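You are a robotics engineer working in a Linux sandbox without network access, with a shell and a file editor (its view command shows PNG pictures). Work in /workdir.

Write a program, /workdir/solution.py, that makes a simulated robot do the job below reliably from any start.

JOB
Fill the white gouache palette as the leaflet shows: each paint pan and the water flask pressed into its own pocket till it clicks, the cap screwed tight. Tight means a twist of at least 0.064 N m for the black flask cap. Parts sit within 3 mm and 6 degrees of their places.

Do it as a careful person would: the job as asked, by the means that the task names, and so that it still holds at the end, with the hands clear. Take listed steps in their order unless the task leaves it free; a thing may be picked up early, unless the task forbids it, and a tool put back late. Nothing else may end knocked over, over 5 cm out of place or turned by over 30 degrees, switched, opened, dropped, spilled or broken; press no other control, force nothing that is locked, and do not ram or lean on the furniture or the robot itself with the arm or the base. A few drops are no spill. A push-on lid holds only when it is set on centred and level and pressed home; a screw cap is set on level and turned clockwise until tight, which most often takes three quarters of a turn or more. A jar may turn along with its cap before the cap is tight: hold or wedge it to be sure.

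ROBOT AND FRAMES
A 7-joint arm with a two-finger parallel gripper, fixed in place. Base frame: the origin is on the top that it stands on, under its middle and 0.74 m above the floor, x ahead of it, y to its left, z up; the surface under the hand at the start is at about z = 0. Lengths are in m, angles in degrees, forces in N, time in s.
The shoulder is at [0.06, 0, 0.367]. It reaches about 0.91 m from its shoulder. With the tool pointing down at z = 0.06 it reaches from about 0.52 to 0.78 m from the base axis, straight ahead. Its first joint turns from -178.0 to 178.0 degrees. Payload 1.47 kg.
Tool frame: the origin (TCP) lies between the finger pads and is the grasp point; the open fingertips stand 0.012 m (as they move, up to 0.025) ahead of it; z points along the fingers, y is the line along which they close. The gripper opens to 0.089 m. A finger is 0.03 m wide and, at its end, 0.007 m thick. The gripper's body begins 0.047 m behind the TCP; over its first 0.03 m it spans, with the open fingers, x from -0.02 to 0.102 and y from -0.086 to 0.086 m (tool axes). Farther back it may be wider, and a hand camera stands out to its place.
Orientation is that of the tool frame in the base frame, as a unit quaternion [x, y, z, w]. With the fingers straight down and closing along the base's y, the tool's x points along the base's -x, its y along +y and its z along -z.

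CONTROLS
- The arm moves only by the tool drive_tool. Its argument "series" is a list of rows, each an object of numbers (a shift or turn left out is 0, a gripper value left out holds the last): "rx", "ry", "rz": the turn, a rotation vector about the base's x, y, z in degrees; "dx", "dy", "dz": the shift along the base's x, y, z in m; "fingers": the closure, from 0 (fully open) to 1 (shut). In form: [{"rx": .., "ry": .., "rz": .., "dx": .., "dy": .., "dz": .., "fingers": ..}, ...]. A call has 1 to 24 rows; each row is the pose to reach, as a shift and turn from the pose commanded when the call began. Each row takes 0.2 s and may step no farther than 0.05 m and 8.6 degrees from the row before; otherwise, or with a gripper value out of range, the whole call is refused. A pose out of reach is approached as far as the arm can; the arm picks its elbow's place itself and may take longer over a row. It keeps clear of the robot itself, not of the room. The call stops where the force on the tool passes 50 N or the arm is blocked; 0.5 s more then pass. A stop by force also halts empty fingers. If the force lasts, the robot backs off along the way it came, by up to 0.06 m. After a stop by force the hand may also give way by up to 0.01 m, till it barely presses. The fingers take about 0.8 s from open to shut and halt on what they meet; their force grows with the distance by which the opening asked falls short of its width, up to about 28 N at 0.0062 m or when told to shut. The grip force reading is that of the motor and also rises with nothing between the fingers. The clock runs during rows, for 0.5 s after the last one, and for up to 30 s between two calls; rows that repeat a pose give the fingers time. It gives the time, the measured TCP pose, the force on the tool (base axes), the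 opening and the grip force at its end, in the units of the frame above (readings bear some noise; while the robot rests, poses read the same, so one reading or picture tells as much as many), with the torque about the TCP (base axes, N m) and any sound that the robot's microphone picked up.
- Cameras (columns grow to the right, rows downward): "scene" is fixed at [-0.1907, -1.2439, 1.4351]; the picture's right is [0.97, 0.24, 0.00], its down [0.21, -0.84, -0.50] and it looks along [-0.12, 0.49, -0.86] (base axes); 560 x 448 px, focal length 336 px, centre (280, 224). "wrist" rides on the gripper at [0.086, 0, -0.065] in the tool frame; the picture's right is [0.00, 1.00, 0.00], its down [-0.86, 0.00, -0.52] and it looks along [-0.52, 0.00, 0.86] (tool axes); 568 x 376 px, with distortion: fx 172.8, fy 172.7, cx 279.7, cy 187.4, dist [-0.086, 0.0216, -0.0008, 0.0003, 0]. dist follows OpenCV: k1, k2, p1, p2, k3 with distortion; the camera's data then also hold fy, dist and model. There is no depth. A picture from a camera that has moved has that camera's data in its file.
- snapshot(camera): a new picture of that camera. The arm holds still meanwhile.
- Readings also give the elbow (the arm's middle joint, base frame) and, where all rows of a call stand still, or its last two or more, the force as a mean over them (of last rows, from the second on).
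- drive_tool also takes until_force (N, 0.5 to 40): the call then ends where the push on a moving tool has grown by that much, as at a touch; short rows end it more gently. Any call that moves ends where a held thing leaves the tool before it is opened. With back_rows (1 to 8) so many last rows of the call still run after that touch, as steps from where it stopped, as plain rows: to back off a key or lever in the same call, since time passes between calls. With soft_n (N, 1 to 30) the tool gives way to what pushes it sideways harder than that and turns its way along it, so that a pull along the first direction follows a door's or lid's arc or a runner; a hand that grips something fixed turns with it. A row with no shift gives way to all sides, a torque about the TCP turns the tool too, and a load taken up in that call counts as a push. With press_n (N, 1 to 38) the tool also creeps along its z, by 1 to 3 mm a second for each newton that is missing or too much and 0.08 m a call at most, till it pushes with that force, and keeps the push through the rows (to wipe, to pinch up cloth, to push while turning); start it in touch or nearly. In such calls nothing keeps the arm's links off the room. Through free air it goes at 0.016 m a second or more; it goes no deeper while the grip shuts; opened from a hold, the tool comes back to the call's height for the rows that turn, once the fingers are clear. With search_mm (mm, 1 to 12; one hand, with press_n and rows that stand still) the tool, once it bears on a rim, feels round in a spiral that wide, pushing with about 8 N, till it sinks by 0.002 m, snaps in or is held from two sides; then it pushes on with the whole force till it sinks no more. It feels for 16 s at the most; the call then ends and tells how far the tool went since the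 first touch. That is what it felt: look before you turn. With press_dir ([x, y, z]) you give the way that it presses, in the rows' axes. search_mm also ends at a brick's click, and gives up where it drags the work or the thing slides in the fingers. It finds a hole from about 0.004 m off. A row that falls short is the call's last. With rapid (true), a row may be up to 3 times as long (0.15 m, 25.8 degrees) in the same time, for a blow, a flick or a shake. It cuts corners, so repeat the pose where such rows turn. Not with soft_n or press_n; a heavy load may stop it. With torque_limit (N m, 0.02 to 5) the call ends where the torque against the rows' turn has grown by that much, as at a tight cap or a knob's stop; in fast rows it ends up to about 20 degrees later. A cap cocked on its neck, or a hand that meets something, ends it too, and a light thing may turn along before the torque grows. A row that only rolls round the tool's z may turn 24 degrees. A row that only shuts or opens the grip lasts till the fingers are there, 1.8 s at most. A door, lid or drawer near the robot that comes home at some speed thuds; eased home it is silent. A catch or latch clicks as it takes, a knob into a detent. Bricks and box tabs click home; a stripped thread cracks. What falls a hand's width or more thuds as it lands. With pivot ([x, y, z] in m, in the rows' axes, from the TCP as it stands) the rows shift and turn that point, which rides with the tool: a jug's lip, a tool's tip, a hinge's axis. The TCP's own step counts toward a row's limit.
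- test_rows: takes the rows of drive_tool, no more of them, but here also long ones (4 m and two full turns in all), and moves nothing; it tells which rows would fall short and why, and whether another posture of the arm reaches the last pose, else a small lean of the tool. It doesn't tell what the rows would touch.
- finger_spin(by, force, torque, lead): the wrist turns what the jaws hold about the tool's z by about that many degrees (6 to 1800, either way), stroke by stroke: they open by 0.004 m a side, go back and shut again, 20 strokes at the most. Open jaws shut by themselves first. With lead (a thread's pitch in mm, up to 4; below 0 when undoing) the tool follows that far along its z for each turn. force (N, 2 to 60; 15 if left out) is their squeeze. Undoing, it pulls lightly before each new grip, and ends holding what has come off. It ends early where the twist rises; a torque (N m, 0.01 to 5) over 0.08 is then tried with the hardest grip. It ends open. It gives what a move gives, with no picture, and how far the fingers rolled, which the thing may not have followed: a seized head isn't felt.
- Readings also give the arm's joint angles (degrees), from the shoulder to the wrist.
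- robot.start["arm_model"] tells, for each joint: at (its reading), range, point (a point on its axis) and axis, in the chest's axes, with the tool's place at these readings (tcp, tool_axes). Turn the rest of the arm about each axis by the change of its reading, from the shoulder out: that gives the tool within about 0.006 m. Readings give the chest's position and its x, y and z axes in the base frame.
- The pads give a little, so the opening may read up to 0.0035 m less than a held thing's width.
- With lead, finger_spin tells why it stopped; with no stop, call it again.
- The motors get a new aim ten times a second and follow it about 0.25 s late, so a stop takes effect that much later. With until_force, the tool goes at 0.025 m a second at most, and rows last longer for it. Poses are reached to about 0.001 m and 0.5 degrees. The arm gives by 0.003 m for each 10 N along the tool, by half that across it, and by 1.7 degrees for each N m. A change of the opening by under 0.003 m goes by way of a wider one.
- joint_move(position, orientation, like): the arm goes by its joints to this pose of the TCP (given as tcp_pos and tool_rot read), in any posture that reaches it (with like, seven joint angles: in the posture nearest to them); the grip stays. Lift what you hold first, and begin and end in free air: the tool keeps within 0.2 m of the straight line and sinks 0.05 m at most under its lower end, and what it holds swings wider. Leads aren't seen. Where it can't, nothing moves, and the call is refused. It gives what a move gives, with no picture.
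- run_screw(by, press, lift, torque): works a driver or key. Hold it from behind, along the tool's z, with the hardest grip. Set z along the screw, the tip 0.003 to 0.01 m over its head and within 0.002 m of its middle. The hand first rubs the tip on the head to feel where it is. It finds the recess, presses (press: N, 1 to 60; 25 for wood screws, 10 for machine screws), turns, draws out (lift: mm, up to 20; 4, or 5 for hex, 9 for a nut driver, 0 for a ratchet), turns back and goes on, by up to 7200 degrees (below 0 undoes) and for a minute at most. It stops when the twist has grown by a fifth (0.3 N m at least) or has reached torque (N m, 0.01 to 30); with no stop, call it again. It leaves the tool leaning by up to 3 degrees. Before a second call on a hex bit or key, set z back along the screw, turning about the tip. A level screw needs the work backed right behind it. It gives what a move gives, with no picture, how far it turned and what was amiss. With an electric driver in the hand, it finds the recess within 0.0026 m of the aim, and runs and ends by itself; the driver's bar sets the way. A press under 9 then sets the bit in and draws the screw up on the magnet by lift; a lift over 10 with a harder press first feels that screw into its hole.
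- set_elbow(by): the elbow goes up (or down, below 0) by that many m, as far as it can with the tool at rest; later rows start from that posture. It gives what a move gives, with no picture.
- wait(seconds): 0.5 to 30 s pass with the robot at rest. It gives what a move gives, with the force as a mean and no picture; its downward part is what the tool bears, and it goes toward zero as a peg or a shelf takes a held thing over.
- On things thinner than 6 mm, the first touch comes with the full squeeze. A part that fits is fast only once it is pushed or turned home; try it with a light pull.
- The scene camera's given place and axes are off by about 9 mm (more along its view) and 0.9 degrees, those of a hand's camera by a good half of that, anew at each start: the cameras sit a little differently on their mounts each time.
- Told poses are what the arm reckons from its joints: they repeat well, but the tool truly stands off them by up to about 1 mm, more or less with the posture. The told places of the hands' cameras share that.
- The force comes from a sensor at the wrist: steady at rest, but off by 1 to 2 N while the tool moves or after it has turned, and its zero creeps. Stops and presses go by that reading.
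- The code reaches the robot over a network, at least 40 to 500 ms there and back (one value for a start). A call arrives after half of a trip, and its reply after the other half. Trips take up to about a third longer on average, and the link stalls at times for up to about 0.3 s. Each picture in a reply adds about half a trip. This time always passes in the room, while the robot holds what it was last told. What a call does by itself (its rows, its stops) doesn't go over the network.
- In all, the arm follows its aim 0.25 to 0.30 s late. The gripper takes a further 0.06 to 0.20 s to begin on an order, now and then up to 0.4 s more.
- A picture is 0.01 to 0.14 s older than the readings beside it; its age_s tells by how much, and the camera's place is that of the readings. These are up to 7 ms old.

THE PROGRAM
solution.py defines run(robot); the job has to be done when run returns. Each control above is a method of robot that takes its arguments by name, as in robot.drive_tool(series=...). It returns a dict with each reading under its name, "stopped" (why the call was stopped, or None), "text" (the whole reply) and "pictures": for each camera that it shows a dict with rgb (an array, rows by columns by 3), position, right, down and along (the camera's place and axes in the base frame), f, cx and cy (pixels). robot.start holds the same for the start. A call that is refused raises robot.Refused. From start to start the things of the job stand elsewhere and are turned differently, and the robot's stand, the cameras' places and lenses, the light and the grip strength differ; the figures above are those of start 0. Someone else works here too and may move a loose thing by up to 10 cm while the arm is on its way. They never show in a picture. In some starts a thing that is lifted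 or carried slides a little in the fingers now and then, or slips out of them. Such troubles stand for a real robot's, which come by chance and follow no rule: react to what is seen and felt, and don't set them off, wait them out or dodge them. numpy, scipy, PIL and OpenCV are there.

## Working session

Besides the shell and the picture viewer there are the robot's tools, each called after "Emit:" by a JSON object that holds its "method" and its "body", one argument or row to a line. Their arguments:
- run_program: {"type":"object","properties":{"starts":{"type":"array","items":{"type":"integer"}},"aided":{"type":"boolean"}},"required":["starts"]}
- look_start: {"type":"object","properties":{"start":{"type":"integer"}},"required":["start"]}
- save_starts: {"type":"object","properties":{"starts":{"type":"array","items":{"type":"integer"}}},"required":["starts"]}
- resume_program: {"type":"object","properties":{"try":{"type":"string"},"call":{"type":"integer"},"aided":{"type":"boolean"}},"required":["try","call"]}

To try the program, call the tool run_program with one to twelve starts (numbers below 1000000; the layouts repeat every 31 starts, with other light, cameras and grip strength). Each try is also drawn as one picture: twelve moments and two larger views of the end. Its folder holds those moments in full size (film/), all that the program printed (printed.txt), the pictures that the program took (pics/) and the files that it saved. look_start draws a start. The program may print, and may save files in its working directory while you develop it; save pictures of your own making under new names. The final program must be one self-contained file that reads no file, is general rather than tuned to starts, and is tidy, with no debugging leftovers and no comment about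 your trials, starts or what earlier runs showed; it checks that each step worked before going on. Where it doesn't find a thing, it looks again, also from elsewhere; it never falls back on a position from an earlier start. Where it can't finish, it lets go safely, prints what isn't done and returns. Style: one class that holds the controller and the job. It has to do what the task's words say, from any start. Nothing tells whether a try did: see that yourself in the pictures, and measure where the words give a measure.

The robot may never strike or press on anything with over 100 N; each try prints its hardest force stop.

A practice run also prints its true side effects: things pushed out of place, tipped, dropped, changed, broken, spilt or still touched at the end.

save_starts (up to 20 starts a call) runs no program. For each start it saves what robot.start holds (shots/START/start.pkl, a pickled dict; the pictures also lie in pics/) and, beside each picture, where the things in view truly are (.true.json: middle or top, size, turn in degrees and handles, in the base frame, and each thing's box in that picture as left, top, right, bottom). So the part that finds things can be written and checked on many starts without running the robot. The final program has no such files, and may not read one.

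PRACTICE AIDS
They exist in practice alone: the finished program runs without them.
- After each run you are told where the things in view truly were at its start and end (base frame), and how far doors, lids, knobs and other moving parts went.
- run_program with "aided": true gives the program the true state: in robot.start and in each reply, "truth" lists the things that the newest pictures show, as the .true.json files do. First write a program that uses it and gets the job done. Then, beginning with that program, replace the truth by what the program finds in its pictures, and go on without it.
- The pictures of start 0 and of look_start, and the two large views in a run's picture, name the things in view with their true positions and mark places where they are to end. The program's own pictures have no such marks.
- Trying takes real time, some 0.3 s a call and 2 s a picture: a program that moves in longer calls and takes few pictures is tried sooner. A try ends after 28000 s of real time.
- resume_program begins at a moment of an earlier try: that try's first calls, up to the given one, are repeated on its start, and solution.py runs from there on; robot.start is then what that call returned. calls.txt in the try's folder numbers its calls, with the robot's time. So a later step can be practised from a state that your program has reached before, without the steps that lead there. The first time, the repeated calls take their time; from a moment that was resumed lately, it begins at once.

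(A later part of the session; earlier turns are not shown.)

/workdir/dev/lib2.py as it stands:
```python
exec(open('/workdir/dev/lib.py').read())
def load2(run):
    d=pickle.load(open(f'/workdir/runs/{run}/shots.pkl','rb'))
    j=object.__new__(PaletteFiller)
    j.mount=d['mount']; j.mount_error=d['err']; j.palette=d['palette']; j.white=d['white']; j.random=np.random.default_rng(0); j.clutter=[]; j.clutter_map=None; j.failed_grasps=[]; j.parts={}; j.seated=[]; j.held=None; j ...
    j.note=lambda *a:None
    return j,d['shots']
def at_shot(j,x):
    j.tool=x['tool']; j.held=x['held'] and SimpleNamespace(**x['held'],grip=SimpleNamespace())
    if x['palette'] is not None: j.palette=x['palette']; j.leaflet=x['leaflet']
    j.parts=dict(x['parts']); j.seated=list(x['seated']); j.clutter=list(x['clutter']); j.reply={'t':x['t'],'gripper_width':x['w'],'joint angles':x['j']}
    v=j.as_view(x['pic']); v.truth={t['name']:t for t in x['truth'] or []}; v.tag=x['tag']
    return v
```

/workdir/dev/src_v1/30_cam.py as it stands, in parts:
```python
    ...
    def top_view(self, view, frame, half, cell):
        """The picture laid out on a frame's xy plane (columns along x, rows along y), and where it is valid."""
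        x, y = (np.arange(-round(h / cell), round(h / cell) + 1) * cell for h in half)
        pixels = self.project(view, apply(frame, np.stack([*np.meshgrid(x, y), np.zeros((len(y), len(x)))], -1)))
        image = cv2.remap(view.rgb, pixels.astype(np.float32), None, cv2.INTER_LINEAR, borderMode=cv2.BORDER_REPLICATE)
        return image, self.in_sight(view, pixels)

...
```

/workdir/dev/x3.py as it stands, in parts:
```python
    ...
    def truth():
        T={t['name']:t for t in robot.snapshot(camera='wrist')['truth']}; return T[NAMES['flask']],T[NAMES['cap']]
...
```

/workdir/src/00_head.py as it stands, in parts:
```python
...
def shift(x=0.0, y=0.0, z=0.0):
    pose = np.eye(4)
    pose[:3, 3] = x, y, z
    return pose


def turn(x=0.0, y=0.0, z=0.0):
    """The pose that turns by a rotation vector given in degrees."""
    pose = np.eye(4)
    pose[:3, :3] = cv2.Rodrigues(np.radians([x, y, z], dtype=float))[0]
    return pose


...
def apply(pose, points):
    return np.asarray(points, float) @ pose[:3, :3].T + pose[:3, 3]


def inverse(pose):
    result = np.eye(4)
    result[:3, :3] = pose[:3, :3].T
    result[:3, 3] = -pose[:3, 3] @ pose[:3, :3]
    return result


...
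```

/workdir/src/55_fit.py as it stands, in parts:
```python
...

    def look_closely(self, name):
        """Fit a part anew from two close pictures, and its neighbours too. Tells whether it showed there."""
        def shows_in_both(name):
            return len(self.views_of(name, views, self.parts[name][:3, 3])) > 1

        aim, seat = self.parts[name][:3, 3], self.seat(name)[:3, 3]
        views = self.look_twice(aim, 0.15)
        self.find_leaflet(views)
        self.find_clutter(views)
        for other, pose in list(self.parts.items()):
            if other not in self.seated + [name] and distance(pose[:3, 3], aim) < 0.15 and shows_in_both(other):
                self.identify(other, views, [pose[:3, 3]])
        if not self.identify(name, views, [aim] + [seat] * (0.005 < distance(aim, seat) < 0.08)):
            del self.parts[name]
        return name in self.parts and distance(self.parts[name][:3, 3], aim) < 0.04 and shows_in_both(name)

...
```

Emit:
{"method": "run_program", "body": {
  "starts": [34,35,36,37,38,39,42,48,50,56,57,44],
  "aided": true
}}

```text
start 34: the program ran to its end; ended at 493 s after 359 calls; force stops 0; side effects: none; picture: runs/034_start34/film.png
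truly, at the start (base frame, m): yellow paint pan middle [0.322, 0.019, 0.016], turned -4.0 degrees; orange paint pan middle [0.761, -0.158, 0.007], turned -22.0 degrees; red paint pan middle [0.419, 0.142, 0.016], turned -157.0 degrees; blue paint pan middle [0.334, 0.232, 0.007], turned 79.0 degrees; green paint pan middle [0.699, -0.154, 0.016], turned -104.0 degrees; brown paint pan middle [0.565, -0.001, 0.016], turned 142.0 degrees; water flask middle [0.289, -0.178, 0.026], turned -3.0 degrees; black flask cap middle [0.634, -0.069, 0.017], turned 3.0 degrees; white gouache palette middle [0.488, -0.092, 0.02], turned -45.0 degrees; gouache work board middle [0.488, -0.092, 0.008], turned -45.0 degrees
truly, at the end (base frame, m): yellow paint pan middle [0.401, -0.037, 0.026], turned -46.0 degrees; orange paint pan middle [0.42, -0.056, 0.026], turned -45.0 degrees; red paint pan middle [0.439, -0.075, 0.026], turned 135.0 degrees; blue paint pan middle [0.458, -0.094, 0.026], turned -45.0 degrees; green paint pan middle [0.478, -0.113, 0.026], turned -45.0 degrees; brown paint pan middle [0.497, -0.132, 0.026], turned 135.0 degrees; water flask middle [0.552, -0.157, 0.045], turned -45.0 degrees; black flask cap middle [0.552, -0.157, 0.067], turned -27.0 degrees; white gouache palette middle [0.487, -0.092, 0.02], turned -45.0 degrees; gouache work board middle [0.488, -0.092, 0.008], turned -45.0 degrees; gouache set leaflet middle [0.673, 0.093, 0.133], turned -45.0 degrees
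[174] blue centring the arm False [21.3, 20.4, 16.8, 137.8, -14.4, 23.3, 125.3]
[191] blue centring the arm False [28.1, 15.4, 3.3, 144.9, -2.3, 19.6, -56.4]
[200] blue centring the arm False [26.2, -0.6, 5.7, 143.9, 0.1, 36.6, 0.0]
[202] blue centring the arm False [26.2, -0.6, 5.7, 143.9, 0.1, 36.6, -0.1]
[204] blue SETBACK there is no clear way for the arm
[233] blue SETBACK the grip missed it
[267] blue SETBACK the grip missed it
[472] cap   spin [-1.3  0.3  1.3] 703.0 the twist at the wrist rose to the torque asked for
[475] cap   pressing again flask
[490] cap inspected 8
The palette is filled and the cap is tight.
catches 7 {'pop', 'snap'} cpu 54 shots 77

start 35: the program ran to its end; ended at 428 s after 303 calls; force stops 0; side effects: none; picture: runs/034_start35/film.png
truly, at the start (base frame, m): yellow paint pan middle [0.424, -0.196, 0.016], turned -52.0 degrees; orange paint pan middle [0.657, -0.323, 0.016], turned 90.0 degrees; red paint pan middle [0.528, 0.008, 0.016], turned -44.0 degrees; blue paint pan middle [0.245, -0.129, 0.007], turned 20.0 degrees; green paint pan middle [0.784, -0.227, 0.016], turned 26.0 degrees; brown paint pan middle [0.496, -0.315, 0.007], turned 150.0 degrees; water flask middle [0.666, -0.103, 0.035], turned -134.0 degrees; black flask cap middle [0.624, -0.392, 0.017], turned 67.0 degrees; gouache set leaflet middle [0.734, 0.042, 0.133], turned -45.0 degrees; white gouache palette middle [0.523, -0.127, 0.02], turned -45.0 degrees; gouache work board middle [0.523, -0.127, 0.008], turned -45.0 degrees; teal t-shirt middle [0.264, 0.34, 0.036], its own corners (two of the hem, then the upper outer ends) [[0.246, 0.347, 0.025], [0.256, 0.329, 0.005], [0.32, 0.37, 0.005], [0.207, 0.25, 0.012]],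 the middle of its top edge [0.306, 0.294, 0.005], 19% lying open
truly, at the end (base frame, m): yellow paint pan middle [0.437, -0.072, 0.026], turned -45.0 degrees; orange paint pan middle [0.456, -0.091, 0.026], turned 134.0 degrees; red paint pan middle [0.475, -0.11, 0.026], turned -45.0 degrees; blue paint pan middle [0.494, -0.13, 0.026], turned -45.0 degrees; green paint pan middle [0.513, -0.149, 0.026], turned 134.0 degrees; brown paint pan middle [0.532, -0.168, 0.026], turned 135.0 degrees; water flask middle [0.588, -0.193, 0.045], turned 135.0 degrees; black flask cap middle [0.588, -0.193, 0.067], turned 82.0 degrees; white gouache palette middle [0.523, -0.128, 0.02], turned -45.0 degrees; gouache work board middle [0.523, -0.127, 0.008], turned -45.0 degrees; gouache set leaflet middle [0.734, 0.042, 0.133], turned -45.0 degrees
[158] blue centring the arm False [-22.0, 0.3, -22.4, 168.5, 1.5, 11.1, 148.9]
[176] blue SETBACK it slipped out of the fingers
[405] cap   spin [-0.2  0.7  2.2] 708.0 the twist at the wrist rose to the torque asked for
[407] cap   pressing again flask
[425] cap inspected 8
The palette is filled and the cap is tight.
catches 7 {'snap', 'pop'} cpu 31 shots 65

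start 36: the program ran to its end; ended at 480 s after 306 calls; force stops 0; side effects: none; picture: runs/034_start36/film.png
truly, at the start (base frame, m): yellow paint pan middle [0.462, -0.116, 0.016], turned 144.0 degrees; orange paint pan middle [0.748, -0.177, 0.016], turned 81.0 degrees; red paint pan middle [0.532, 0.086, 0.016], turned -167.0 degrees; blue paint pan middle [0.275, -0.021, 0.007], turned 124.0 degrees; green paint pan middle [0.543, -0.29, 0.007], turned 9.0 degrees; brown paint pan middle [0.389, 0.205, 0.016], turned 109.0 degrees; water flask middle [0.597, 0.03, 0.035], turned 22.0 degrees; black flask cap middle [0.507, -0.234, 0.012], turned 144.0 degrees; white gouache palette middle [0.523, -0.057, 0.02], turned -45.0 degrees; gouache work board middle [0.523, -0.057, 0.008], turned -45.0 degrees
truly, at the end (base frame, m): yellow paint pan middle [0.437, -0.001, 0.026], turned 134.0 degrees; orange paint pan middle [0.456, -0.02, 0.026], turned 135.0 degrees; red paint pan middle [0.475, -0.039, 0.026], turned 135.0 degrees; blue paint pan middle [0.494, -0.059, 0.026], turned 135.0 degrees; green paint pan middle [0.513, -0.078, 0.026], turned -45.0 degrees; brown paint pan middle [0.532, -0.097, 0.026], turned 135.0 degrees; water flask middle [0.588, -0.122, 0.045], turned -45.0 degrees; black flask cap middle [0.588, -0.122, 0.067], turned -160.0 degrees; white gouache palette middle [0.523, -0.056, 0.02], turned -45.0 degrees; gouache work board middle [0.523, -0.056, 0.008], turned -45.0 degrees; gouache set leaflet middle [0.724, 0.099, 0.133], turned -45.0 degrees
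[189] blue centring the arm False [-1.9, 0.3, 3.1, 167.8, 0.8, 11.8, 90.1]
[455] cap   spin [-0.2 -0.8  1.4] 715.0 the twist at the wrist rose to the torque asked for
[458] cap   pressing again flask
[476] cap inspected 8
The palette is filled and the cap is tight.
catches 7 {'pop', 'snap'} cpu 27 shots 65

start 37: the program ran to its end; ended at 412 s after 292 calls; force stops 0; side effects: none; picture: runs/034_start37/film.png
truly, at the start (base frame, m): yellow paint pan middle [0.717, -0.193, 0.012], turned -136.0 degrees; orange paint pan middle [0.23, -0.333, 0.016], turned 126.0 degrees; red paint pan middle [0.658, -0.276, 0.016], turned 139.0 degrees; blue paint pan middle [0.732, -0.248, 0.016], turned 49.0 degrees; brown paint pan middle [0.505, -0.235, 0.016], turned 161.0 degrees; water flask middle [0.271, -0.42, 0.035], turned 47.0 degrees; black flask cap middle [0.304, -0.214, 0.017], turned 136.0 degrees; white gouache palette middle [0.44, -0.33, 0.02], turned 180.0 degrees; gouache work board middle [0.44, -0.33, 0.008], turned 180.0 degrees; gouache set leaflet middle [0.401, -0.588, 0.133], turned 177.0 degrees
truly, at the end (base frame, m): yellow paint pan middle [0.539, -0.307, 0.026], turned 180.0 degrees; orange paint pan middle [0.512, -0.307, 0.026], turned 180.0 degrees; red paint pan middle [0.485, -0.307, 0.026], turned 180.0 degrees; blue paint pan middle [0.458, -0.307, 0.026], turned 0.0 degrees; green paint pan middle [0.431, -0.307, 0.026], turned 0.0 degrees; brown paint pan middle [0.404, -0.307, 0.026], turned 180.0 degrees; water flask middle [0.347, -0.329, 0.045], turned 1.0 degrees; black flask cap middle [0.347, -0.329, 0.067], turned 138.0 degrees; white gouache palette middle [0.439, -0.329, 0.02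], turned 180.0 degrees; gouache work board middle [0.439, -0.329, 0.008], turned -180.0 degrees; gouache set leaflet middle [0.401, -0.588, 0.133], turned 177.0 degrees
[118] red   pressing again orange
[171] blue SETBACK the grip missed it
[224] blue   searched [-2.8  1.3  2.8] [-4.1, 2.7, 9.2] None
[227] green   pressing again blue
[390] cap   spin [-0.4 -0.7 -0.2] 711.0 the twist at the wrist rose to the torque asked for
[392] cap   pressing again flask
[409] cap inspected 8
The palette is filled and the cap is tight.
catches 7 {'snap', 'pop'} cpu 24 shots 61

start 38: the program ran to its end; ended at 551 s after 364 calls; force stops 0; side effects: none; picture: runs/034_start38/film.png
truly, at the start (base frame, m): yellow paint pan middle [0.284, 0.141, 0.007], turned -46.0 degrees; orange paint pan middle [0.679, -0.43, 0.007], turned 171.0 degrees; red paint pan middle [0.366, -0.107, 0.007], turned -130.0 degrees; blue paint pan middle [0.417, 0.211, 0.015], turned 11.0 degrees; green paint pan middle [0.622, -0.011, 0.016], turned -88.0 degrees; brown paint pan middle [0.402, 0.075, 0.016], turned -61.0 degrees; water flask middle [0.721, -0.083, 0.035], turned -120.0 degrees; black flask cap middle [0.749, -0.243, 0.017], turned -34.0 degrees; teal t-shirt middle [0.3, 0.376, 0.036], its own corners (two of the hem, then the upper outer ends) [[0.281, 0.383, 0.025], [0.291, 0.364, 0.005], [0.356, 0.405, 0.005], [0.242, 0.285, 0.012]], the middle of its top edge [0.341, 0.329, 0.005], 19% lying open; sample basket middle [0.297, 0.368, 0.03], turned -45.0 degrees; gouache set leaflet middle [0.748, 0.087, 0.133], turned -46.0 degrees
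truly, at the end (base frame, m): yellow paint pan middle [0.472, -0.037, 0.026], turned -46.0 degrees; orange paint pan middle [0.491, -0.056, 0.026], turned 135.0 degrees; red paint pan middle [0.51, -0.075, 0.026], turned -45.0 degrees; blue paint pan middle [0.529, -0.094, 0.026], turned -45.0 degrees; green paint pan middle [0.548, -0.113, 0.026], turned -45.0 degrees; brown paint pan middle [0.567, -0.132, 0.026], turned -45.0 degrees; water flask middle [0.623, -0.157, 0.045], turned 135.0 degrees; black flask cap middle [0.623, -0.157, 0.067], turned -1.0 degrees; white gouache palette middle [0.558, -0.092, 0.02], turned -45.0 degrees; gouache work board middle [0.558, -0.092, 0.008], turned -45.0 degrees; gouache set leaflet middle [0.748, 0.087, 0.133], turned -46.0 degrees
[82] yellow centring the arm False [18.0, 0.8, 9.4, 167.7, 0.3, 11.5, -122.8]
[336] brown SETBACK it swung round in the fingers
[373] flask   pressing again brown
[529] cap   spin [-0.6  0.1  1.1] 709.0 the twist at the wrist rose to the torque asked for
[531] cap   pressing again flask
[548] cap inspected 8
The palette is filled and the cap is tight.
catches 7 {'snap', 'pop'} cpu 34 shots 73

start 39: the program ran to its end; ended at 467 s after 334 calls; force stops 0; side effects: none; picture: runs/034_start39/film.png
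truly, at the start (base frame, m): yellow paint pan middle [0.343, 0.185, 0.007], turned 72.0 degrees; orange paint pan middle [0.38, -0.27, 0.007], turned 21.0 degrees; red paint pan middle [0.296, -0.184, 0.007], turned 107.0 degrees; blue paint pan middle [0.334, 0.095, 0.016], turned 70.0 degrees; green paint pan middle [0.63, -0.145, 0.016], turned -21.0 degrees; brown paint pan middle [0.25, -0.135, 0.007], turned 135.0 degrees; water flask middle [0.581, -0.25, 0.035], turned 11.0 degrees; black flask cap middle [0.602, -0.404, 0.017], turned 123.0 degrees; white gouache palette middle [0.453, -0.127, 0.02], turned -45.0 degrees; gouache work board middle [0.453, -0.127, 0.008], turned -45.0 degrees
truly, at the end (base frame, m): yellow paint pan middle [0.366, -0.073, 0.026], turned -45.0 degrees; orange paint pan middle [0.385, -0.092, 0.026], turned -45.0 degrees; red paint pan middle [0.404, -0.111, 0.026], turned 135.0 degrees; blue paint pan middle [0.423, -0.13, 0.026], turned 135.0 degrees; green paint pan middle [0.442, -0.149, 0.026], turned -45.0 degrees; brown paint pan middle [0.461, -0.168, 0.026], turned 135.0 degrees; water flask middle [0.517, -0.193, 0.045], turned -45.0 degrees; black flask cap middle [0.517, -0.193, 0.067], turned 154.0 degrees; white gouache palette middle [0.452, -0.128, 0.02], turned -45.0 degrees; gouache work board middle [0.452, -0.128, 0.008], turned -45.0 degrees; gouache set leaflet middle [0.685, 0.014, 0.133], turned -45.0 degrees
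[179] red   pressing again orange
[443] cap   spin [-0.4  0.2  1.1] 721.0 the twist at the wrist rose to the torque asked for
[445] cap   pressing again flask
[464] cap inspected 8
The palette is filled and the cap is tight.
catches 7 {'snap', 'pop'} cpu 29 shots 68

start 42: the program ran to its end; ended at 431 s after 306 calls; force stops 0; side effects: none; picture: runs/034_start42/film.png
truly, at the start (base frame, m): yellow paint pan middle [0.549, 0.084, 0.016], turned -6.0 degrees; orange paint pan middle [0.775, -0.313, 0.007], turned -87.0 degrees; red paint pan middle [0.236, 0.159, 0.007], turned 162.0 degrees; blue paint pan middle [0.267, -0.014, 0.007], turned -1.0 degrees; green paint pan middle [0.503, -0.167, 0.016], turned 117.0 degrees; brown paint pan middle [0.311, 0.157, 0.016], turned -39.0 degrees; water flask middle [0.686, -0.065, 0.035], turned 29.0 degrees; black flask cap middle [0.704, -0.323, 0.014], turned -29.0 degrees; white gouache palette middle [0.523, -0.057, 0.02], turned -45.0 degrees; gouache work board middle [0.523, -0.057, 0.008], turned -45.0 degrees
truly, at the end (base frame, m): yellow paint pan middle [0.436, -0.002, 0.026], turned -46.0 degrees; orange paint pan middle [0.455, -0.021, 0.026], turned -45.0 degrees; red paint pan middle [0.474, -0.04, 0.026], turned 135.0 degrees; blue paint pan middle [0.493, -0.059, 0.026], turned -46.0 degrees; green paint pan middle [0.512, -0.078, 0.026], turned 135.0 degrees; brown paint pan middle [0.531, -0.097, 0.026], turned -45.0 degrees; water flask middle [0.587, -0.122, 0.045], turned -45.0 degrees; black flask cap middle [0.587, -0.122, 0.067], turned 36.0 degrees; white gouache palette middle [0.522, -0.057, 0.02], turned -45.0 degrees; gouache work board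 middle [0.523, -0.057, 0.008], turned -45.0 degrees; gouache set leaflet middle [0.667, 0.174, 0.133], turned -44.0 degrees
[179] blue centring the arm False [-8.0, -2.3, -7.1, 171.8, 0.4, 10.2, 149.6]
[410] cap   spin [-0.3  1.2  0.2] 715.0 the twist at the wrist rose to the torque asked for
[412] cap   pressing again flask
[428] cap inspected 8
The palette is filled and the cap is tight.
catches 7 {'snap', 'pop'} cpu 33 shots 65

start 48: the program ran to its end; ended at 515 s after 280 calls; force stops 0; side effects: none; picture: runs/034_start48/film.png
truly, at the start (base frame, m): yellow paint pan middle [0.45, 0.149, 0.016], turned -137.0 degrees; orange paint pan middle [0.493, -0.269, 0.007], turned -75.0 degrees; red paint pan middle [0.334, -0.02, 0.016], turned -157.0 degrees; blue paint pan middle [0.383, 0.136, 0.016], turned -33.0 degrees; green paint pan middle [0.647, -0.339, 0.007], turned 157.0 degrees; brown paint pan middle [0.264, 0.079, 0.016], turned -28.0 degrees; water flask middle [0.43, -0.159, 0.032], turned 81.0 degrees; black flask cap middle [0.605, 0.031, 0.017], turned 147.0 degrees
truly, at the end (base frame, m): yellow paint pan middle [0.401, 0.034, 0.026], turned 136.0 degrees; orange paint pan middle [0.42, 0.015, 0.026], turned -45.0 degrees; red paint pan middle [0.439, -0.004, 0.026], turned 134.0 degrees; blue paint pan middle [0.459, -0.023, 0.026], turned -45.0 degrees; green paint pan middle [0.478, -0.042, 0.026], turned 135.0 degrees; brown paint pan middle [0.497, -0.061, 0.026], turned -45.0 degrees; water flask middle [0.553, -0.086, 0.045], turned 135.0 degrees; black flask cap middle [0.553, -0.086, 0.067], turned 79.0 degrees; white gouache palette middle [0.488, -0.021, 0.02], turned -45.0 degrees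; gouache work board middle [0.488, -0.021, 0.008], turned -45.0 degrees; gouache set leaflet middle [0.678, 0.155, 0.133], turned -46.0 degrees
[161] red   pressing again orange
[290] brown centring the arm False [22.0, -2.0, 6.6, 167.8, 1.4, 14.3, 87.3]
[392] cap SETBACK it swung round in the fingers
[486] cap   spin [0.4 0.  1.8] 721.0 the twist at the wrist rose to the torque asked for
[489] cap   pressing again flask
[510] cap inspected 8
The palette is filled and the cap is tight.
catches 7 {'pop', 'snap'} cpu 25 shots 60

start 50: the program ran to its end; ended at 537 s after 336 calls; force stops 0; side effects: none; picture: runs/034_start50/film.png
truly, at the start (base frame, m): yellow paint pan middle [0.551, -0.196, 0.016], turned 35.0 degrees; orange paint pan middle [0.401, -0.167, 0.016], turned -109.0 degrees; red paint pan middle [0.699, -0.181, 0.016], turned -153.0 degrees; blue paint pan middle [0.693, -0.354, 0.016], turned -126.0 degrees; green paint pan middle [0.515, -0.136, 0.007], turned -51.0 degrees; brown paint pan middle [0.584, -0.397, 0.016], turned -135.0 degrees; water flask middle [0.258, -0.384, 0.035], turned 2.0 degrees; black flask cap middle [0.211, -0.266, 0.017], turned 109.0 degrees; white gouache palette middle [0.39, -0.28, 0.02], turned 180.0 degrees; gouache work board middle [0.39, -0.28, 0.008], turned 180.0 degrees; gouache set leaflet middle [0.353, -0.544, 0.133], turned -179.0 degrees
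truly, at the end (base frame, m): yellow paint pan middle [0.489, -0.257, 0.026], turned 0.0 degrees; orange paint pan middle [0.462, -0.257, 0.026], turned 180.0 degrees; red paint pan middle [0.435, -0.257, 0.026], turned -180.0 degrees; blue paint pan middle [0.408, -0.257, 0.026], turned -180.0 degrees; green paint pan middle [0.381, -0.257, 0.026], turned -180.0 degrees; brown paint pan middle [0.354, -0.257, 0.026], turned 179.0 degrees; water flask middle [0.297, -0.279, 0.045], turned -1.0 degrees; black flask cap middle [0.297, -0.279, 0.067], turned 146.0 degrees; white gouache palette middle [0.389, -0.279, 0.02], turned 180.0 degrees; gouache work board middle [0.39, -0.279, 0.008], turned 180.0 degrees; gouache set leaflet middle [0.353, -0.544, 0.133], turned -179.0 degrees
[229] blue SETBACK the arm was stopped (stopped in row 8: the held thing left the tool; the commanded pose is
[238] blue searching for blue
[385] flask   pressing again brown
[510] cap   spin [-0.2 -0.9  1.8] 712.0 the twist at the wrist rose to the torque asked for
[513] cap   pressing again flask
[532] cap inspected 8
The palette is filled and the cap is tight.
catches 7 {'snap', 'pop'} cpu 33 shots 70

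start 56: the program ran to its end; ended at 357 s after 249 calls; force stops 0; side effects: none; picture: runs/034_start56/film.png
truly, at the start (base frame, m): yellow paint pan middle [0.185, -0.386, 0.016], turned -102.0 degrees; orange paint pan middle [0.157, -0.335, 0.016], turned 156.0 degrees; red paint pan middle [0.353, -0.083, 0.016], turned 165.0 degrees; blue paint pan middle [0.366, -0.24, 0.016], turned 176.0 degrees; green paint pan middle [0.326, -0.592, 0.016], turned -160.0 degrees; brown paint pan middle [0.193, -0.244, 0.016], turned 11.0 degrees; water flask middle [0.195, -0.668, 0.026], turned 88.0 degrees; black flask cap middle [0.253, -0.661, 0.008], turned -152.0 degrees; white gouache palette middle [0.28, -0.31, 0.02], turned -90.0 degrees; gouache work board middle [0.28, -0.31, 0.008], turned -90.0 degrees
truly, at the end (base frame, m): yellow paint pan middle [0.259, -0.21, 0.026], turned -91.0 degrees; orange paint pan middle [0.258, -0.237, 0.026], turned -90.0 degrees; red paint pan middle [0.258, -0.264, 0.026], turned 90.0 degrees; blue paint pan middle [0.258, -0.291, 0.026], turned 90.0 degrees; green paint pan middle [0.258, -0.318, 0.026], turned -90.0 degrees; brown paint pan middle [0.258, -0.345, 0.026], turned 90.0 degrees; water flask middle [0.28, -0.402, 0.045], turned 90.0 degrees; black flask cap middle [0.28, -0.402, 0.067], turned -133.0 degrees; white gouache palette middle [0.28, -0.31, 0.02], turned -90.0 degrees; gouache work board middle [0.28, -0.31, 0.008], turned -90.0 degrees; gouache set leaflet middle [0.541, -0.263, 0.133], turned -90.0 degrees
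[256] flask   searched [-1.1  0.3 -0.1] [0.1, 0.1, 0.8] stopped in row 4: it sank and bears again, or is held from two sides; the commanded pose i
[286] cap   searched [-0.8  0.8  1.9] [-0.2, -0.1, 0.5] stopped in row 4: it sank and bears again, or is held from two sides; the commanded pose i
[336] cap   spin [-0.1  1.9  2.4] 714.0 the twist at the wrist rose to the torque asked for
[338] cap   pressing again flask
[354] cap inspected 8
The palette is filled and the cap is tight.
catches 7 {'snap', 'pop'} cpu 28 shots 56

start 57: the program ran to its end; ended at 629 s after 347 calls; force stops 0; side effects: none; picture: runs/034_start57/film.png
truly, at the start (base frame, m): yellow paint pan middle [0.665, -0.082, 0.013], turned -33.0 degrees; orange paint pan middle [0.619, -0.261, 0.016], turned 96.0 degrees; red paint pan middle [0.364, -0.114, 0.016], turned 13.0 degrees; blue paint pan middle [0.383, 0.03, 0.016], turned 54.0 degrees; green paint pan middle [0.595, -0.053, 0.016], turned 173.0 degrees; brown paint pan middle [0.314, -0.193, 0.007], turned 109.0 degrees; water flask middle [0.471, -0.286, 0.026], turned -32.0 degrees; black flask cap middle [0.759, -0.231, 0.017], turned -25.0 degrees; teal t-shirt middle [0.229, 0.376, 0.036], its own corners (two of the hem, then the upper outer ends) [[0.21, 0.383, 0.025], [0.221, 0.364, 0.005], [0.285, 0.405, 0.005], [0.172, 0.285, 0.012]], the middle of its top edge [0.27, 0.329, 0.005], 19% lying open; gouache set leaflet middle [0.702, 0.068, 0.133], turned -46.0 degrees; sample basket middle [0.226, 0.368, 0.03], turned -45.0 degrees
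truly, at the end (base frame, m): yellow paint pan middle [0.4, -0.037, 0.026], turned -45.0 degrees; orange paint pan middle [0.419, -0.056, 0.026], turned 135.0 degrees; red paint pan middle [0.439, -0.075, 0.026], turned -45.0 degrees; blue paint pan middle [0.458, -0.094, 0.026], turned 135.0 degrees; green paint pan middle [0.477, -0.113, 0.026], turned 134.0 degrees; brown paint pan middle [0.496, -0.132, 0.026], turned 135.0 degrees; water flask middle [0.552, -0.157, 0.045], turned -45.0 degrees; black flask cap middle [0.552, -0.157, 0.067], turned -115.0 degrees; white gouache palette middle [0.487, -0.092, 0.02], turned -45.0 degrees; gouache work board middle [0.487, -0.092, 0.008], turned -45.0 degrees; gouache set leaflet middle [0.702, 0.068, 0.133], turned -46.0 degrees
[105] yellow centring the arm False [-8.3, 55.5, -9.5, 72.3, 9.9, 53.3, -94.8]
[172] orange   pressing again yellow
[283] blue SETBACK the arm was stopped (stopped in row 10: the held thing left the tool; the commanded pose i
[303] blue SETBACK it is no longer there
[600] cap   spin [-0.1 -0.4  1.2] 714.0 the twist at the wrist rose to the torque asked for
[603] cap   pressing again flask
[624] cap inspected 8
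The palette is filled and the cap is tight.
catches 7 {'pop', 'snap'} cpu 41 shots 72

start 44: the program ran to its end; ended at 581 s after 356 calls; force stops 0; side effects: none; picture: runs/034_start44/film.png
truly, at the start (base frame, m): orange paint pan middle [0.785, -0.169, 0.015], turned 17.0 degrees; red paint pan middle [0.511, 0.125, 0.016], turned -104.0 degrees; green paint pan middle [0.42, -0.088, 0.016], turned -172.0 degrees; brown paint pan middle [0.315, 0.17, 0.016], turned 115.0 degrees; water flask middle [0.639, -0.155, 0.035], turned -129.0 degrees; black flask cap middle [0.708, -0.253, 0.013], turned 164.0 degrees; white gouache palette middle [0.488, -0.021, 0.02], turned -45.0 degrees; gouache work board middle [0.488, -0.021, 0.008], turned -45.0 degrees
truly, at the end (base frame, m): yellow paint pan middle [0.401, 0.034, 0.026], turned -45.0 degrees; orange paint pan middle [0.42, 0.015, 0.026], turned 135.0 degrees; red paint pan middle [0.439, -0.004, 0.026], turned -45.0 degrees; blue paint pan middle [0.458, -0.023, 0.026], turned 135.0 degrees; green paint pan middle [0.477, -0.042, 0.026], turned 135.0 degrees; brown paint pan middle [0.497, -0.061, 0.026], turned 135.0 degrees; water flask middle [0.552, -0.086, 0.045], turned -45.0 degrees; black flask cap middle [0.552, -0.086, 0.067], turned 127.0 degrees; white gouache palette middle [0.487, -0.021, 0.02], turned -45.0 degrees; gouache work board middle [0.488, -0.021, 0.008], turned -45.0 degrees; gouache set leaflet middle [0.693, 0.148, 0.133], turned -45.0 degrees
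[147] orange   pressing again yellow
[227] red   pressing again orange
[270] blue centring the arm False [36.0, 5.3, 7.6, 161.2, -3.1, 13.4, 151.7]
[280] blue centring the arm False [50.0, -0.7, -11.5, 169.6, -0.4, 11.4, -35.8]
[556] cap   spin [-0.9  0.5  0.1] 710.0 the twist at the wrist rose to the torque asked for
[559] cap   pressing again flask
[577] cap inspected 8
The palette is filled and the cap is tight.
catches 7 {'snap', 'pop'} cpu 37 shots 67
```

```bash
cd /workdir; awk -F'[][]' '$2>=160 && $2<=300' runs/034_start34/log.txt | cut -c1-150; echo; awk -F'[][]' '$2>=150 && $2<=232' runs/034_start37/log.txt | cut -c1-150; echo;  awk -F'[][]' '$2>=235 && $2<=340' runs/034_start56/log.txt | cut -c1-150
```

```text
[164]   to seat [-46. -22.  26.] 0
[164]   TRUE in hand [ 0.1  0.7 -0.2] 0
[164] palette fit [-0.04 -0.03  0.04 -0.18] 102 102
[164]   in hand -0.4 -1.6 1.02 [0.69 0.99]
[165]   lined up [-0.6  0.1  9.4] [-0.1  0.  -0.1]
[169]   heard snap
[169]   lowered [ 0.  -0.3  0.5] [0.0, 0.3, 0.4]
[171]    near red 0.74 1.0
[171]   at red [0.  0.2 0. ] [0.  0.  0.3]
[171] blue
[174] centring the arm False [21.3, 20.4, 16.8, 137.8, -14.4, 23.3, 125.3]
[185]    fit blue 1 [0.66 1.  ] [-337.  122.    7.] 0
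[191]    fit blue 2 [0.65 0.95] [-337.  121.    7.] 0
[191] centring the arm False [28.1, 15.4, 3.3, 144.9, -2.3, 19.6, -56.4]
[200] centring the arm False [26.2, -0.6, 5.7, 143.9, 0.1, 36.6, 0.0]
[202] centring the arm False [26.2, -0.6, 5.7, 143.9, 0.1, 36.6, -0.1]
[204] SETBACK there is no clear way for the arm
[206] blue
[211]    fit blue 1 [0.72 1.  ] [-336.  121.    7.] 0
[216]    fit blue 2 [0.6  0.99] [-337.  122.    7.] 0
[228]   grip 18.1 spin 90 kind [0.02, 0.0, 18.0, -0.01, -0.0025] square False
[229]    near blue 0.63 0.98
[229]   shift [-0.8 -0.6  0. ]
[233] SETBACK the grip missed it
[237] blue
[245]    fit blue 1 [0.72 1.  ] [-338.  123.    7.] 0
[250]    fit blue 2 [0.56 0.99] [-338.  125.    7.] 0
[262]   grip 16.61 spin 90 kind [0.02, 0.0, 9.0, -0.005, -0.005] square False
[263]    near blue 0.71 1.0
[263]   shift [-0.6 -0.9  0. ]
[267] SETBACK the grip missed it
[270] blue
[276]    fit blue 2 [0.64 0.95] [-341.  130.    7.] 0
[284]   grip 9.82 spin 90 kind [0.02, -12.0, 9.0, 0.0, -0.005] square False
[286]    near blue 0.71 1.0
[286]   shift [-0.2 -0.   0. ]
[294]   to spot [  90. -180.    7.] 0
[297]   set down [ 0.0007  0.0005 -0.    ] [-0.4, 0.2, 0.8]
[299] blue

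[151]   lined up [-0.9 -0.4  9.3] [ 0.3  0.2 -0.3]
[154]   heard snap
[154]   lowered [0.1 0.1 1.1] [-0.6, 1.4, 1.5]
[156]    near red 0.67 0.9
[156]   at red [-0.   0.2  0. ] [ 0.   0.  -0.3]
[156] blue
[162]    fit blue 2 [0.7 1. ] [-293.  -82.   16.] 0
[166]   grip 4.04 spin 180 kind [0.032, 0.0, 0.0, 0.0, 0.0] square True
[167]    near blue 0.72 0.99
[167]   shift [-0.4 -0.   0. ]
[171] SETBACK the grip missed it
[174] blue
[179]    fit blue 2 [0.17 0.  ] [-303.  -73.   11.] 157
[179]    fit blue 2 [0.6  0.93] [-216.  -72.   16.] 0
[184]    fit blue 2 [0.65 0.97] [-216.  -71.   18.] 8
[192]   grip 0.39 spin 0 kind [0.032, 0.0, 0.0, 0.0, 0.0] square True
[193]    near blue 0.55 0.81
[193]   shift [-0.9 -0.4  0. ]
[201]   to seat [-19. -22.  26.] 0
[201]   TRUE in hand [-1.9  0.8  1.1] 8
[201] palette fit [-0.41 -0.23  0.04 -0.35] 101 104
[201]   in hand -1.1 -9.1 1.14 [0.62 1.  ]
[203]   lined up [ 0.1 -0.2  8.4] [-0.2 -0.1 -0.4]
[205]   lowered [ 0.2 -0.3  5.7] [-0.2, 0.0, 1.2]
[207]   lowered [-0.  -0.2  5.6] [-0.9, 0.6, 2.0]
[224]   searched [-2.8  1.3  2.8] [-4.1, 2.7, 9.2] None
[227]    near blue 0.68 1.0
[227]   at blue [-0.6  0.7  0. ] [0.  0.  0.6]
[227]   pressing again blue

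[238]   grip 0.32 spin 270 kind [0.04, 0.0, 0.0, 0.0, 0.0] square True
[239]    near flask 0.49 1.0
[239]   shift [-0.6  0.3  0. ]
[247]   to seat [92.  0. 45.] 0
[247]   TRUE in hand [ 1.  -0.4 -0.5] 1
[247] palette fit [-0.03  0.16 -0.03 -0.02] 23 23
[247]   in hand -0.2 -0.1 1.0 [0.41 0.91]
[248]   lined up [ 0.3  0.  14. ] [0.2 0.2 0.1]
[251]   lowered [-0.2 -0.2  8.6] [-0.3, 0.6, 0.8]
[253]   lowered [-0.1 -0.1  8.1] [-0.4, 0.9, 1.1]
[256]   heard snap
[256]   stopped drive_tool stopped in row 4: it sank and bears again, or is held from two sides; the commanded pose is now the measured one
[256]   searched [-1.1  0.3 -0.1] [0.1, 0.1, 0.8] stopped in row 4: it sank and bears again, or is held from two sides; the commanded pose is now the 
[258]    near flask 0.46 1.0
[258]   at flask [-0.4  0.1  0. ] [ 0.   0.  -0.9]
[258] cap
[263]    fit cap 2 [0.7 1. ] [351. -27.   7.] 0
[268]   grip 0.23 spin 180 kind [0.03, 0.0, 0.0, 0.0, 0.0] square True
[269]    near cap 0.73 1.0
[269]   shift [-0.5  0.1  0. ]
[276]   to seat [92.  0. 67.] 0
[276]   TRUE in hand [-0.8 -0.6  0.5] 0
[276] palette fit [-0.13 -0.08  0.07 -0.26] 68 73
[276]   in hand -2.4 1.8 1.12 [0.36 1.  ]
[278]   lined up [ 0.1 -0.7 16.3] [-0.1 -0.1  0.2]
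[280]   lowered [ 0.6 -0.6  8.8] [0.1, 0.2, 0.5]
[281]   lowered [ 0.5 -1.   8.8] [-0.2, 0.0, 0.5]
[286]   heard pop
[286]   stopped drive_tool stopped in row 4: it sank and bears again, or is held from two sides; the commanded pose is now the measured one
[286]   searched [-0.8  0.8  1.9] [-0.2, -0.1, 0.5] stopped in row 4: it sank and bears again, or is held from two sides; the commanded pose is now th
[336]   stopped finger_spin the twist at the wrist rose to the torque asked for
[336]   spin [-0.1  1.9  2.4] 714.0 the twist at the wrist rose to the torque asked for
[338]    near cap 0.61 1.0
[338]   at cap [-0.6  0.4  0. ] [0.  0.  5.3]
[338]   pressing again flask
```

```bash
cd /workdir; cat > /tmp/t.py <<'EOF'
exec(open('/workdir/dev/lib2.py').read())
import time
j,S=load2('034_start34')
x=[s for s in S if s['t']<=230][-1]; v=at_shot(j,x); n='blue'
P=inverse(j.palette)
print(x['t'],x['tag'],(P@j.parts[n]).round(3)); print('leaf',(P@j.leaflet)[:2].round(3)); print('base',P[:3,3].round(3))
for c in j.clutter: print((P@c[0])[:3,3].round(3),(P@c[0])[:2,0].round(2),c[1].round(3))
for k,p in j.parts.items(): print(k,(P@p)[:3,3].round(3))
for k,t in v.truth.items():
    if 'basket' in k: print(t, apply(P,t['centre']))
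ims=[s['pic']['rgb'] for s in S if 183<s['t']<265]
print([round(s['t']) for s in S if 183<s['t']<265])
ims=ims[:6]
cv2.imwrite('v.png',cv2.cvtColor(np.vstack([np.hstack(ims[i:i+2]) for i in (0,2,4)]),cv2.COLOR_RGB2BGR))
EOF
python /tmp/t.py; grep -n "" runs/034_start34/calls.txt | awk -F'[ :]+' '{print}' | sed -n 165,185p | cut -c1-220
```

```text
228.7 pick_up [[-0.552 -0.834  0.    -0.337]
 [ 0.834 -0.552  0.     0.122]
 [ 0.     0.     1.     0.007]
 [ 0.     0.     0.     1.   ]]
leaf [[ 1.    -0.     0.    -0.114]
 [-0.     1.     0.     0.134]]
base [-0.41  -0.279  0.   ]
[0.488 0.165 0.03 ] [ 1. -0.] [0.052 0.09  0.03 ]
[0.488 0.165 0.055] [ 1. -0.] [0.027 0.065 0.055]
[-0.46   0.132  0.03 ] [-0.  1.] [0.198 0.08  0.03 ]
[-0.46   0.132  0.055] [-0.  1.] [0.173 0.055 0.055]
blue [-0.337  0.122  0.007]
green [0.194 0.105 0.016]
brown [-0.009  0.12   0.016]
flask [-0.079 -0.201  0.026]
cap [0.088 0.119 0.016]
yellow [-0.1   -0.021  0.026]
orange [-0.073 -0.022  0.026]
red [-0.046 -0.022  0.026]
{'name': 'sample basket', 'centre': [0.226, 0.368, 0.03], 'size': [0.27, 0.25, 0.06], 'yaw': -45.0, 'tilt': 0, 'foot_top_z': [0.0, 0.06]} [-0.50906592  0.14171058  0.03      ]
[185, 188, 191, 208, 211, 213, 216, 229, 242, 245, 247, 250, 263]
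165:165 207.9 s drive_tool
166:166 207.9 s snapshot
167:167 208.1 s test_rows
168:168 210.9 s drive_tool
169:169 210.9 s snapshot
170:170 211.5 s test_rows
171:171 212.8 s drive_tool
172:172 212.9 s snapshot
173:173 213.1 s test_rows
174:174 215.8 s drive_tool
175:175 215.9 s snapshot
176:176 221.1 s test_rows
177:177 225.8 s drive_tool
178:178 227.9 s drive_tool
179:179 228.7 s drive_tool
180:180 228.8 s snapshot
181:181 231.2 s drive_tool
182:182 232.6 s drive_tool
183:183 234.9 s drive_tool
184:184 236.1 s drive_tool
185:185 236.8 s drive_tool
```

View /workdir/v.png

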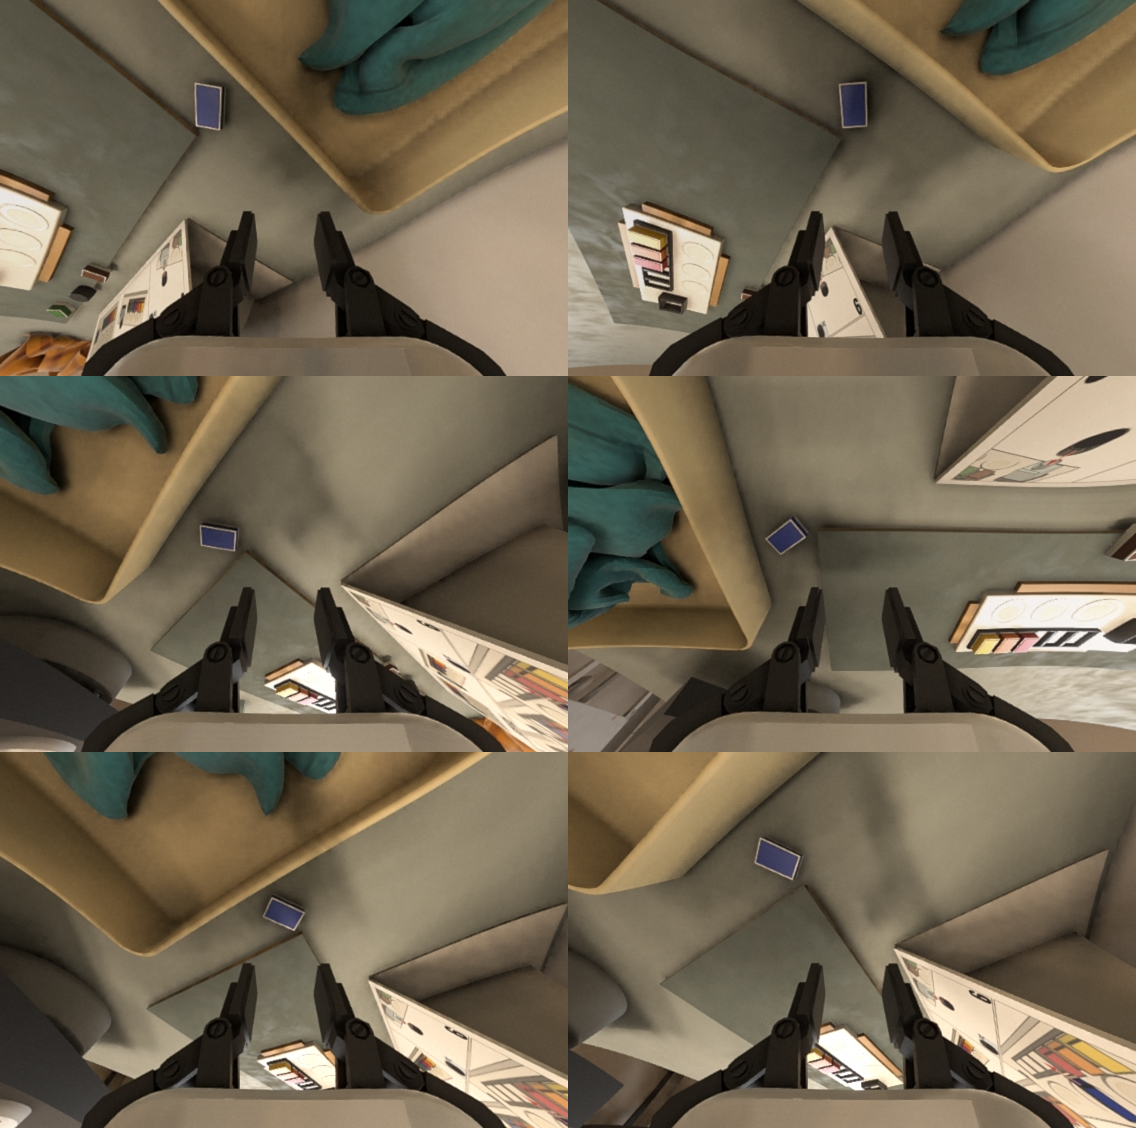

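```bash
cd /workdir; cat > dev/t_leaf0.py <<'EOF'
exec(open('/workdir/dev/lib2.py').read())
import glob,os
def leaf_truth(S,i,P):
    best=None
    for k in sorted(range(len(S)),key=lambda k:abs(k-i)+0.1*(k<i)):
        for t in S[k]['truth'] or []:
            if 'leaflet' in t['name']:
                F=P@shift(*t['centre'][:2])@turn(z=t['yaw'])@shift(y=-0.097)
                return np.r_[F[:2,3]*1e3,np.degrees(np.arctan2(F[1,0],F[0,0]))]
if __name__=='__main__':
  for r in sorted(glob.glob('runs/03[24]_*')):
    if not os.path.exists(r+'/shots.pkl'): continue
    j,S=load2(r[5:]); P=inverse(j.palette); last=None; out=[]
    for i,s in enumerate(S):
        if s['leaflet'] is None or s['tag'] in('calibrate','find_palette') or s['t']<50 and s['tag']=='survey': continue
        F=P@s['leaflet']; e=np.r_[F[:2,3]*1e3,np.degrees(np.arctan2(F[1,0],F[0,0]))]; T=leaf_truth(S,i,P)
        if T is None: continue
        d=(e-T).round()
        if last is None or np.abs(d-last).max()>8: out.append(f"{s['t']:.0f}:{d.astype(int).tolist()}"); last=d
    print(r[5:],T.round().astype(int).tolist(),' '.join(out))
EOF
python dev/t_leaf0.py
```

```text
032_start33 [-50, 156, 0] 54:[56, -1, 0] 85:[-1, 2, 0] 91:[-1, -22, 0] 120:[-5, 1, 0] 181:[-7, -23, 0] 227:[-5, 3, 0] 301:[151, -15, -2]
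032_start40 [-32, 155, 0] 52:[32, -7, 0] 69:[3, 1, 1] 78:[2, -20, 0] 105:[42, 1, 0] 153:[42, -19, 0] 253:[10, -3, 2] 287:[-1, -1, 0] 315:[130, -21, 0] 346:[84, -21, 0] 450:[138, -19, 0]
032_start43 [-1, 165, 0] 55:[-5, -15, 1] 72:[0, -1, 0] 143:[18, -3, 1] 273:[4, -3, 1] 393:[1, -31, 0]
032_start44 [26, 167, 0] 58:[-25, -18, 0] 75:[0, -1, 0]
032_start46 [90, 155, 3] 54:[-91, -10, -3] 76:[2, 0, 0] 312:[-4, -21, -3] 341:[-4, -9, -6]
032_start49 [-35, 158, -3] 55:[37, -8, 3] 76:[1, 1, 0] 275:[-10, -1, 1] 319:[133, -23, 3]
032_start51 [15, 172, 0] 53:[-22, -16, 0] 93:[1, 2, 0] 146:[1, -33, -1] 204:[-4, -15, -5] 238:[-5, -1, 0] 306:[-6, -38, 0] 337:[4, 2, 0] 370:[5, -34, 0]
032_start52 [68, 167, 1] 53:[-72, -14, -2] 84:[4, -1, 0] 91:[4, -33, -1] 120:[-9, 0, 0] 177:[11, 2, 1] 266:[2, -1, 0]
032_start53 [-8, 155, -2] 55:[10, -3, 2] 257:[-2, 1, 1]
032_start54 [-1, 163, 0] 56:[-2, -12, 1] 65:[2, 2, 0] 105:[2, -26, 1] 142:[28, -30, 0] 170:[0, -13, 4] 351:[4, -1, 0] 411:[-102, -30, 0] 504:[-32, -30, 0]
034_start34 [0, 164, 0] 50:[-5, -12, 0] 72:[0, 0, 0] 131:[42, -6, -5] 156:[-4, -1, 0] 208:[-123, -31, 0] 213:[6, -5, 0] 229:[-115, -31, 0] 247:[4, -5, 0] 263:[-105, -31, 0] 286:[3, -31, 0] 336:[3, -3, 1] 383:[3, -27, 0] 412:[3, -1, 0]
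034_start35 [29, 173, 0] 52:[-38, -16, 0] 79:[1, -1, 0] 239:[4, -34, 0] 306:[5, -2, 0]
034_start36 [32, 155, 0] 51:[-36, -7, 0] 79:[-2, 1, 0] 207:[-12, -12, 2] 261:[-13, -22, 0] 320:[11, -21, 0] 349:[11, -1, 0]
034_start37 [32, 161, -3] 51:[-31, -8, 4] 69:[1, 0, 0] 142:[-95, -26, 3] 167:[-135, -26, 3] 250:[3, -2, 0] 276:[3, -27, 3] 302:[5, 1, 0] 328:[6, -27, 3]
034_start38 [6, 164, -1] 53:[-6, -9, 1] 98:[7, -2, -1] 157:[56, -7, -4] 212:[30, -30, 1] 248:[10, -2, 1] 328:[-2, 4, 1] 358:[-2, -28, 1] 392:[-2, -3, 1]
034_start39 [63, 168, 0] 54:[-64, -14, 0] 76:[3, -1, 1] 89:[-111, 161, 0] 246:[2, 0, 0]
034_start42 [-60, 169, 1] 52:[65, -22, -1] 72:[4, -2, 1] 156:[-28, -35, -1] 237:[-16, -35, -1] 262:[-2, 4, 2]
034_start44 [26, 167, 0] 53:[-23, -18, 0] 82:[0, -1, 0] 355:[0, -33, 0] 384:[34, -33, 0] 414:[4, 1, 1] 454:[72, -33, 0]
034_start48 [8, 162, -1] 53:[-8, -12, 1] 92:[0, 1, 1] 265:[93, -10, -4] 309:[-3, -2, -3] 382:[17, 0, 1]
034_start50 [37, 170, 1] 51:[-39, -17, -1] 87:[0, -2, -1] 100:[-149, -34, -1] 195:[9, -3, -1] 246:[-27, -35, -1] 368:[-3, -7, -1] 437:[3, 5, -1]
034_start56 [-50, 162, 0] 51:[50, -16, 0] 67:[3, -1, 0] 104:[3, -29, 0] 134:[-8, 3, 0] 239:[149, -23, -2]
034_start57 [37, 170, -1] 52:[-32, -23, 1] 101:[-2, -1, 0] 124:[12, -3, 0] 201:[19, -35, 1] 273:[-6, 2, 0] 417:[-9, -30, -1] 490:[0, -2, -1] 523:[19, -17, -3]
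```

```bash
cd /workdir; cat > /tmp/t.py <<'EOF'
exec(open('/workdir/dev/lib2.py').read())
rows=[]
for run,ts in (('034_start34',(208,211,229)),('034_start39',(80,83,86)),('034_start50',(95,98,240)),('034_start37',(138,141,160))):
    j,S=load2(run); row=[]
    C=[s for s in S if s['tag']=='look_closely']; used=[]
    for t in ts:
        x=min([s for s in C if s['t'] not in used],key=lambda s:abs(s['t']-t)); used.append(x['t']); v=at_shot(j,x)
        im,ok=j.top_view(v,j.palette@shift(y=0.17),(0.5,0.17),0.002)
        im=(im*ok[...,None])[::-1].astype(np.uint8).copy(); cv2.putText(im,f"{run[4:]} {x['t']:.0f}",(3,12),0,0.4,(255,0,0))
        row.append(im)
    rows.append(np.hstack(row))
cv2.imwrite('v.png',cv2.cvtColor(np.vstack(rows),cv2.COLOR_RGB2BGR))
EOF
python /tmp/t.py
```

```text
(no output)
```

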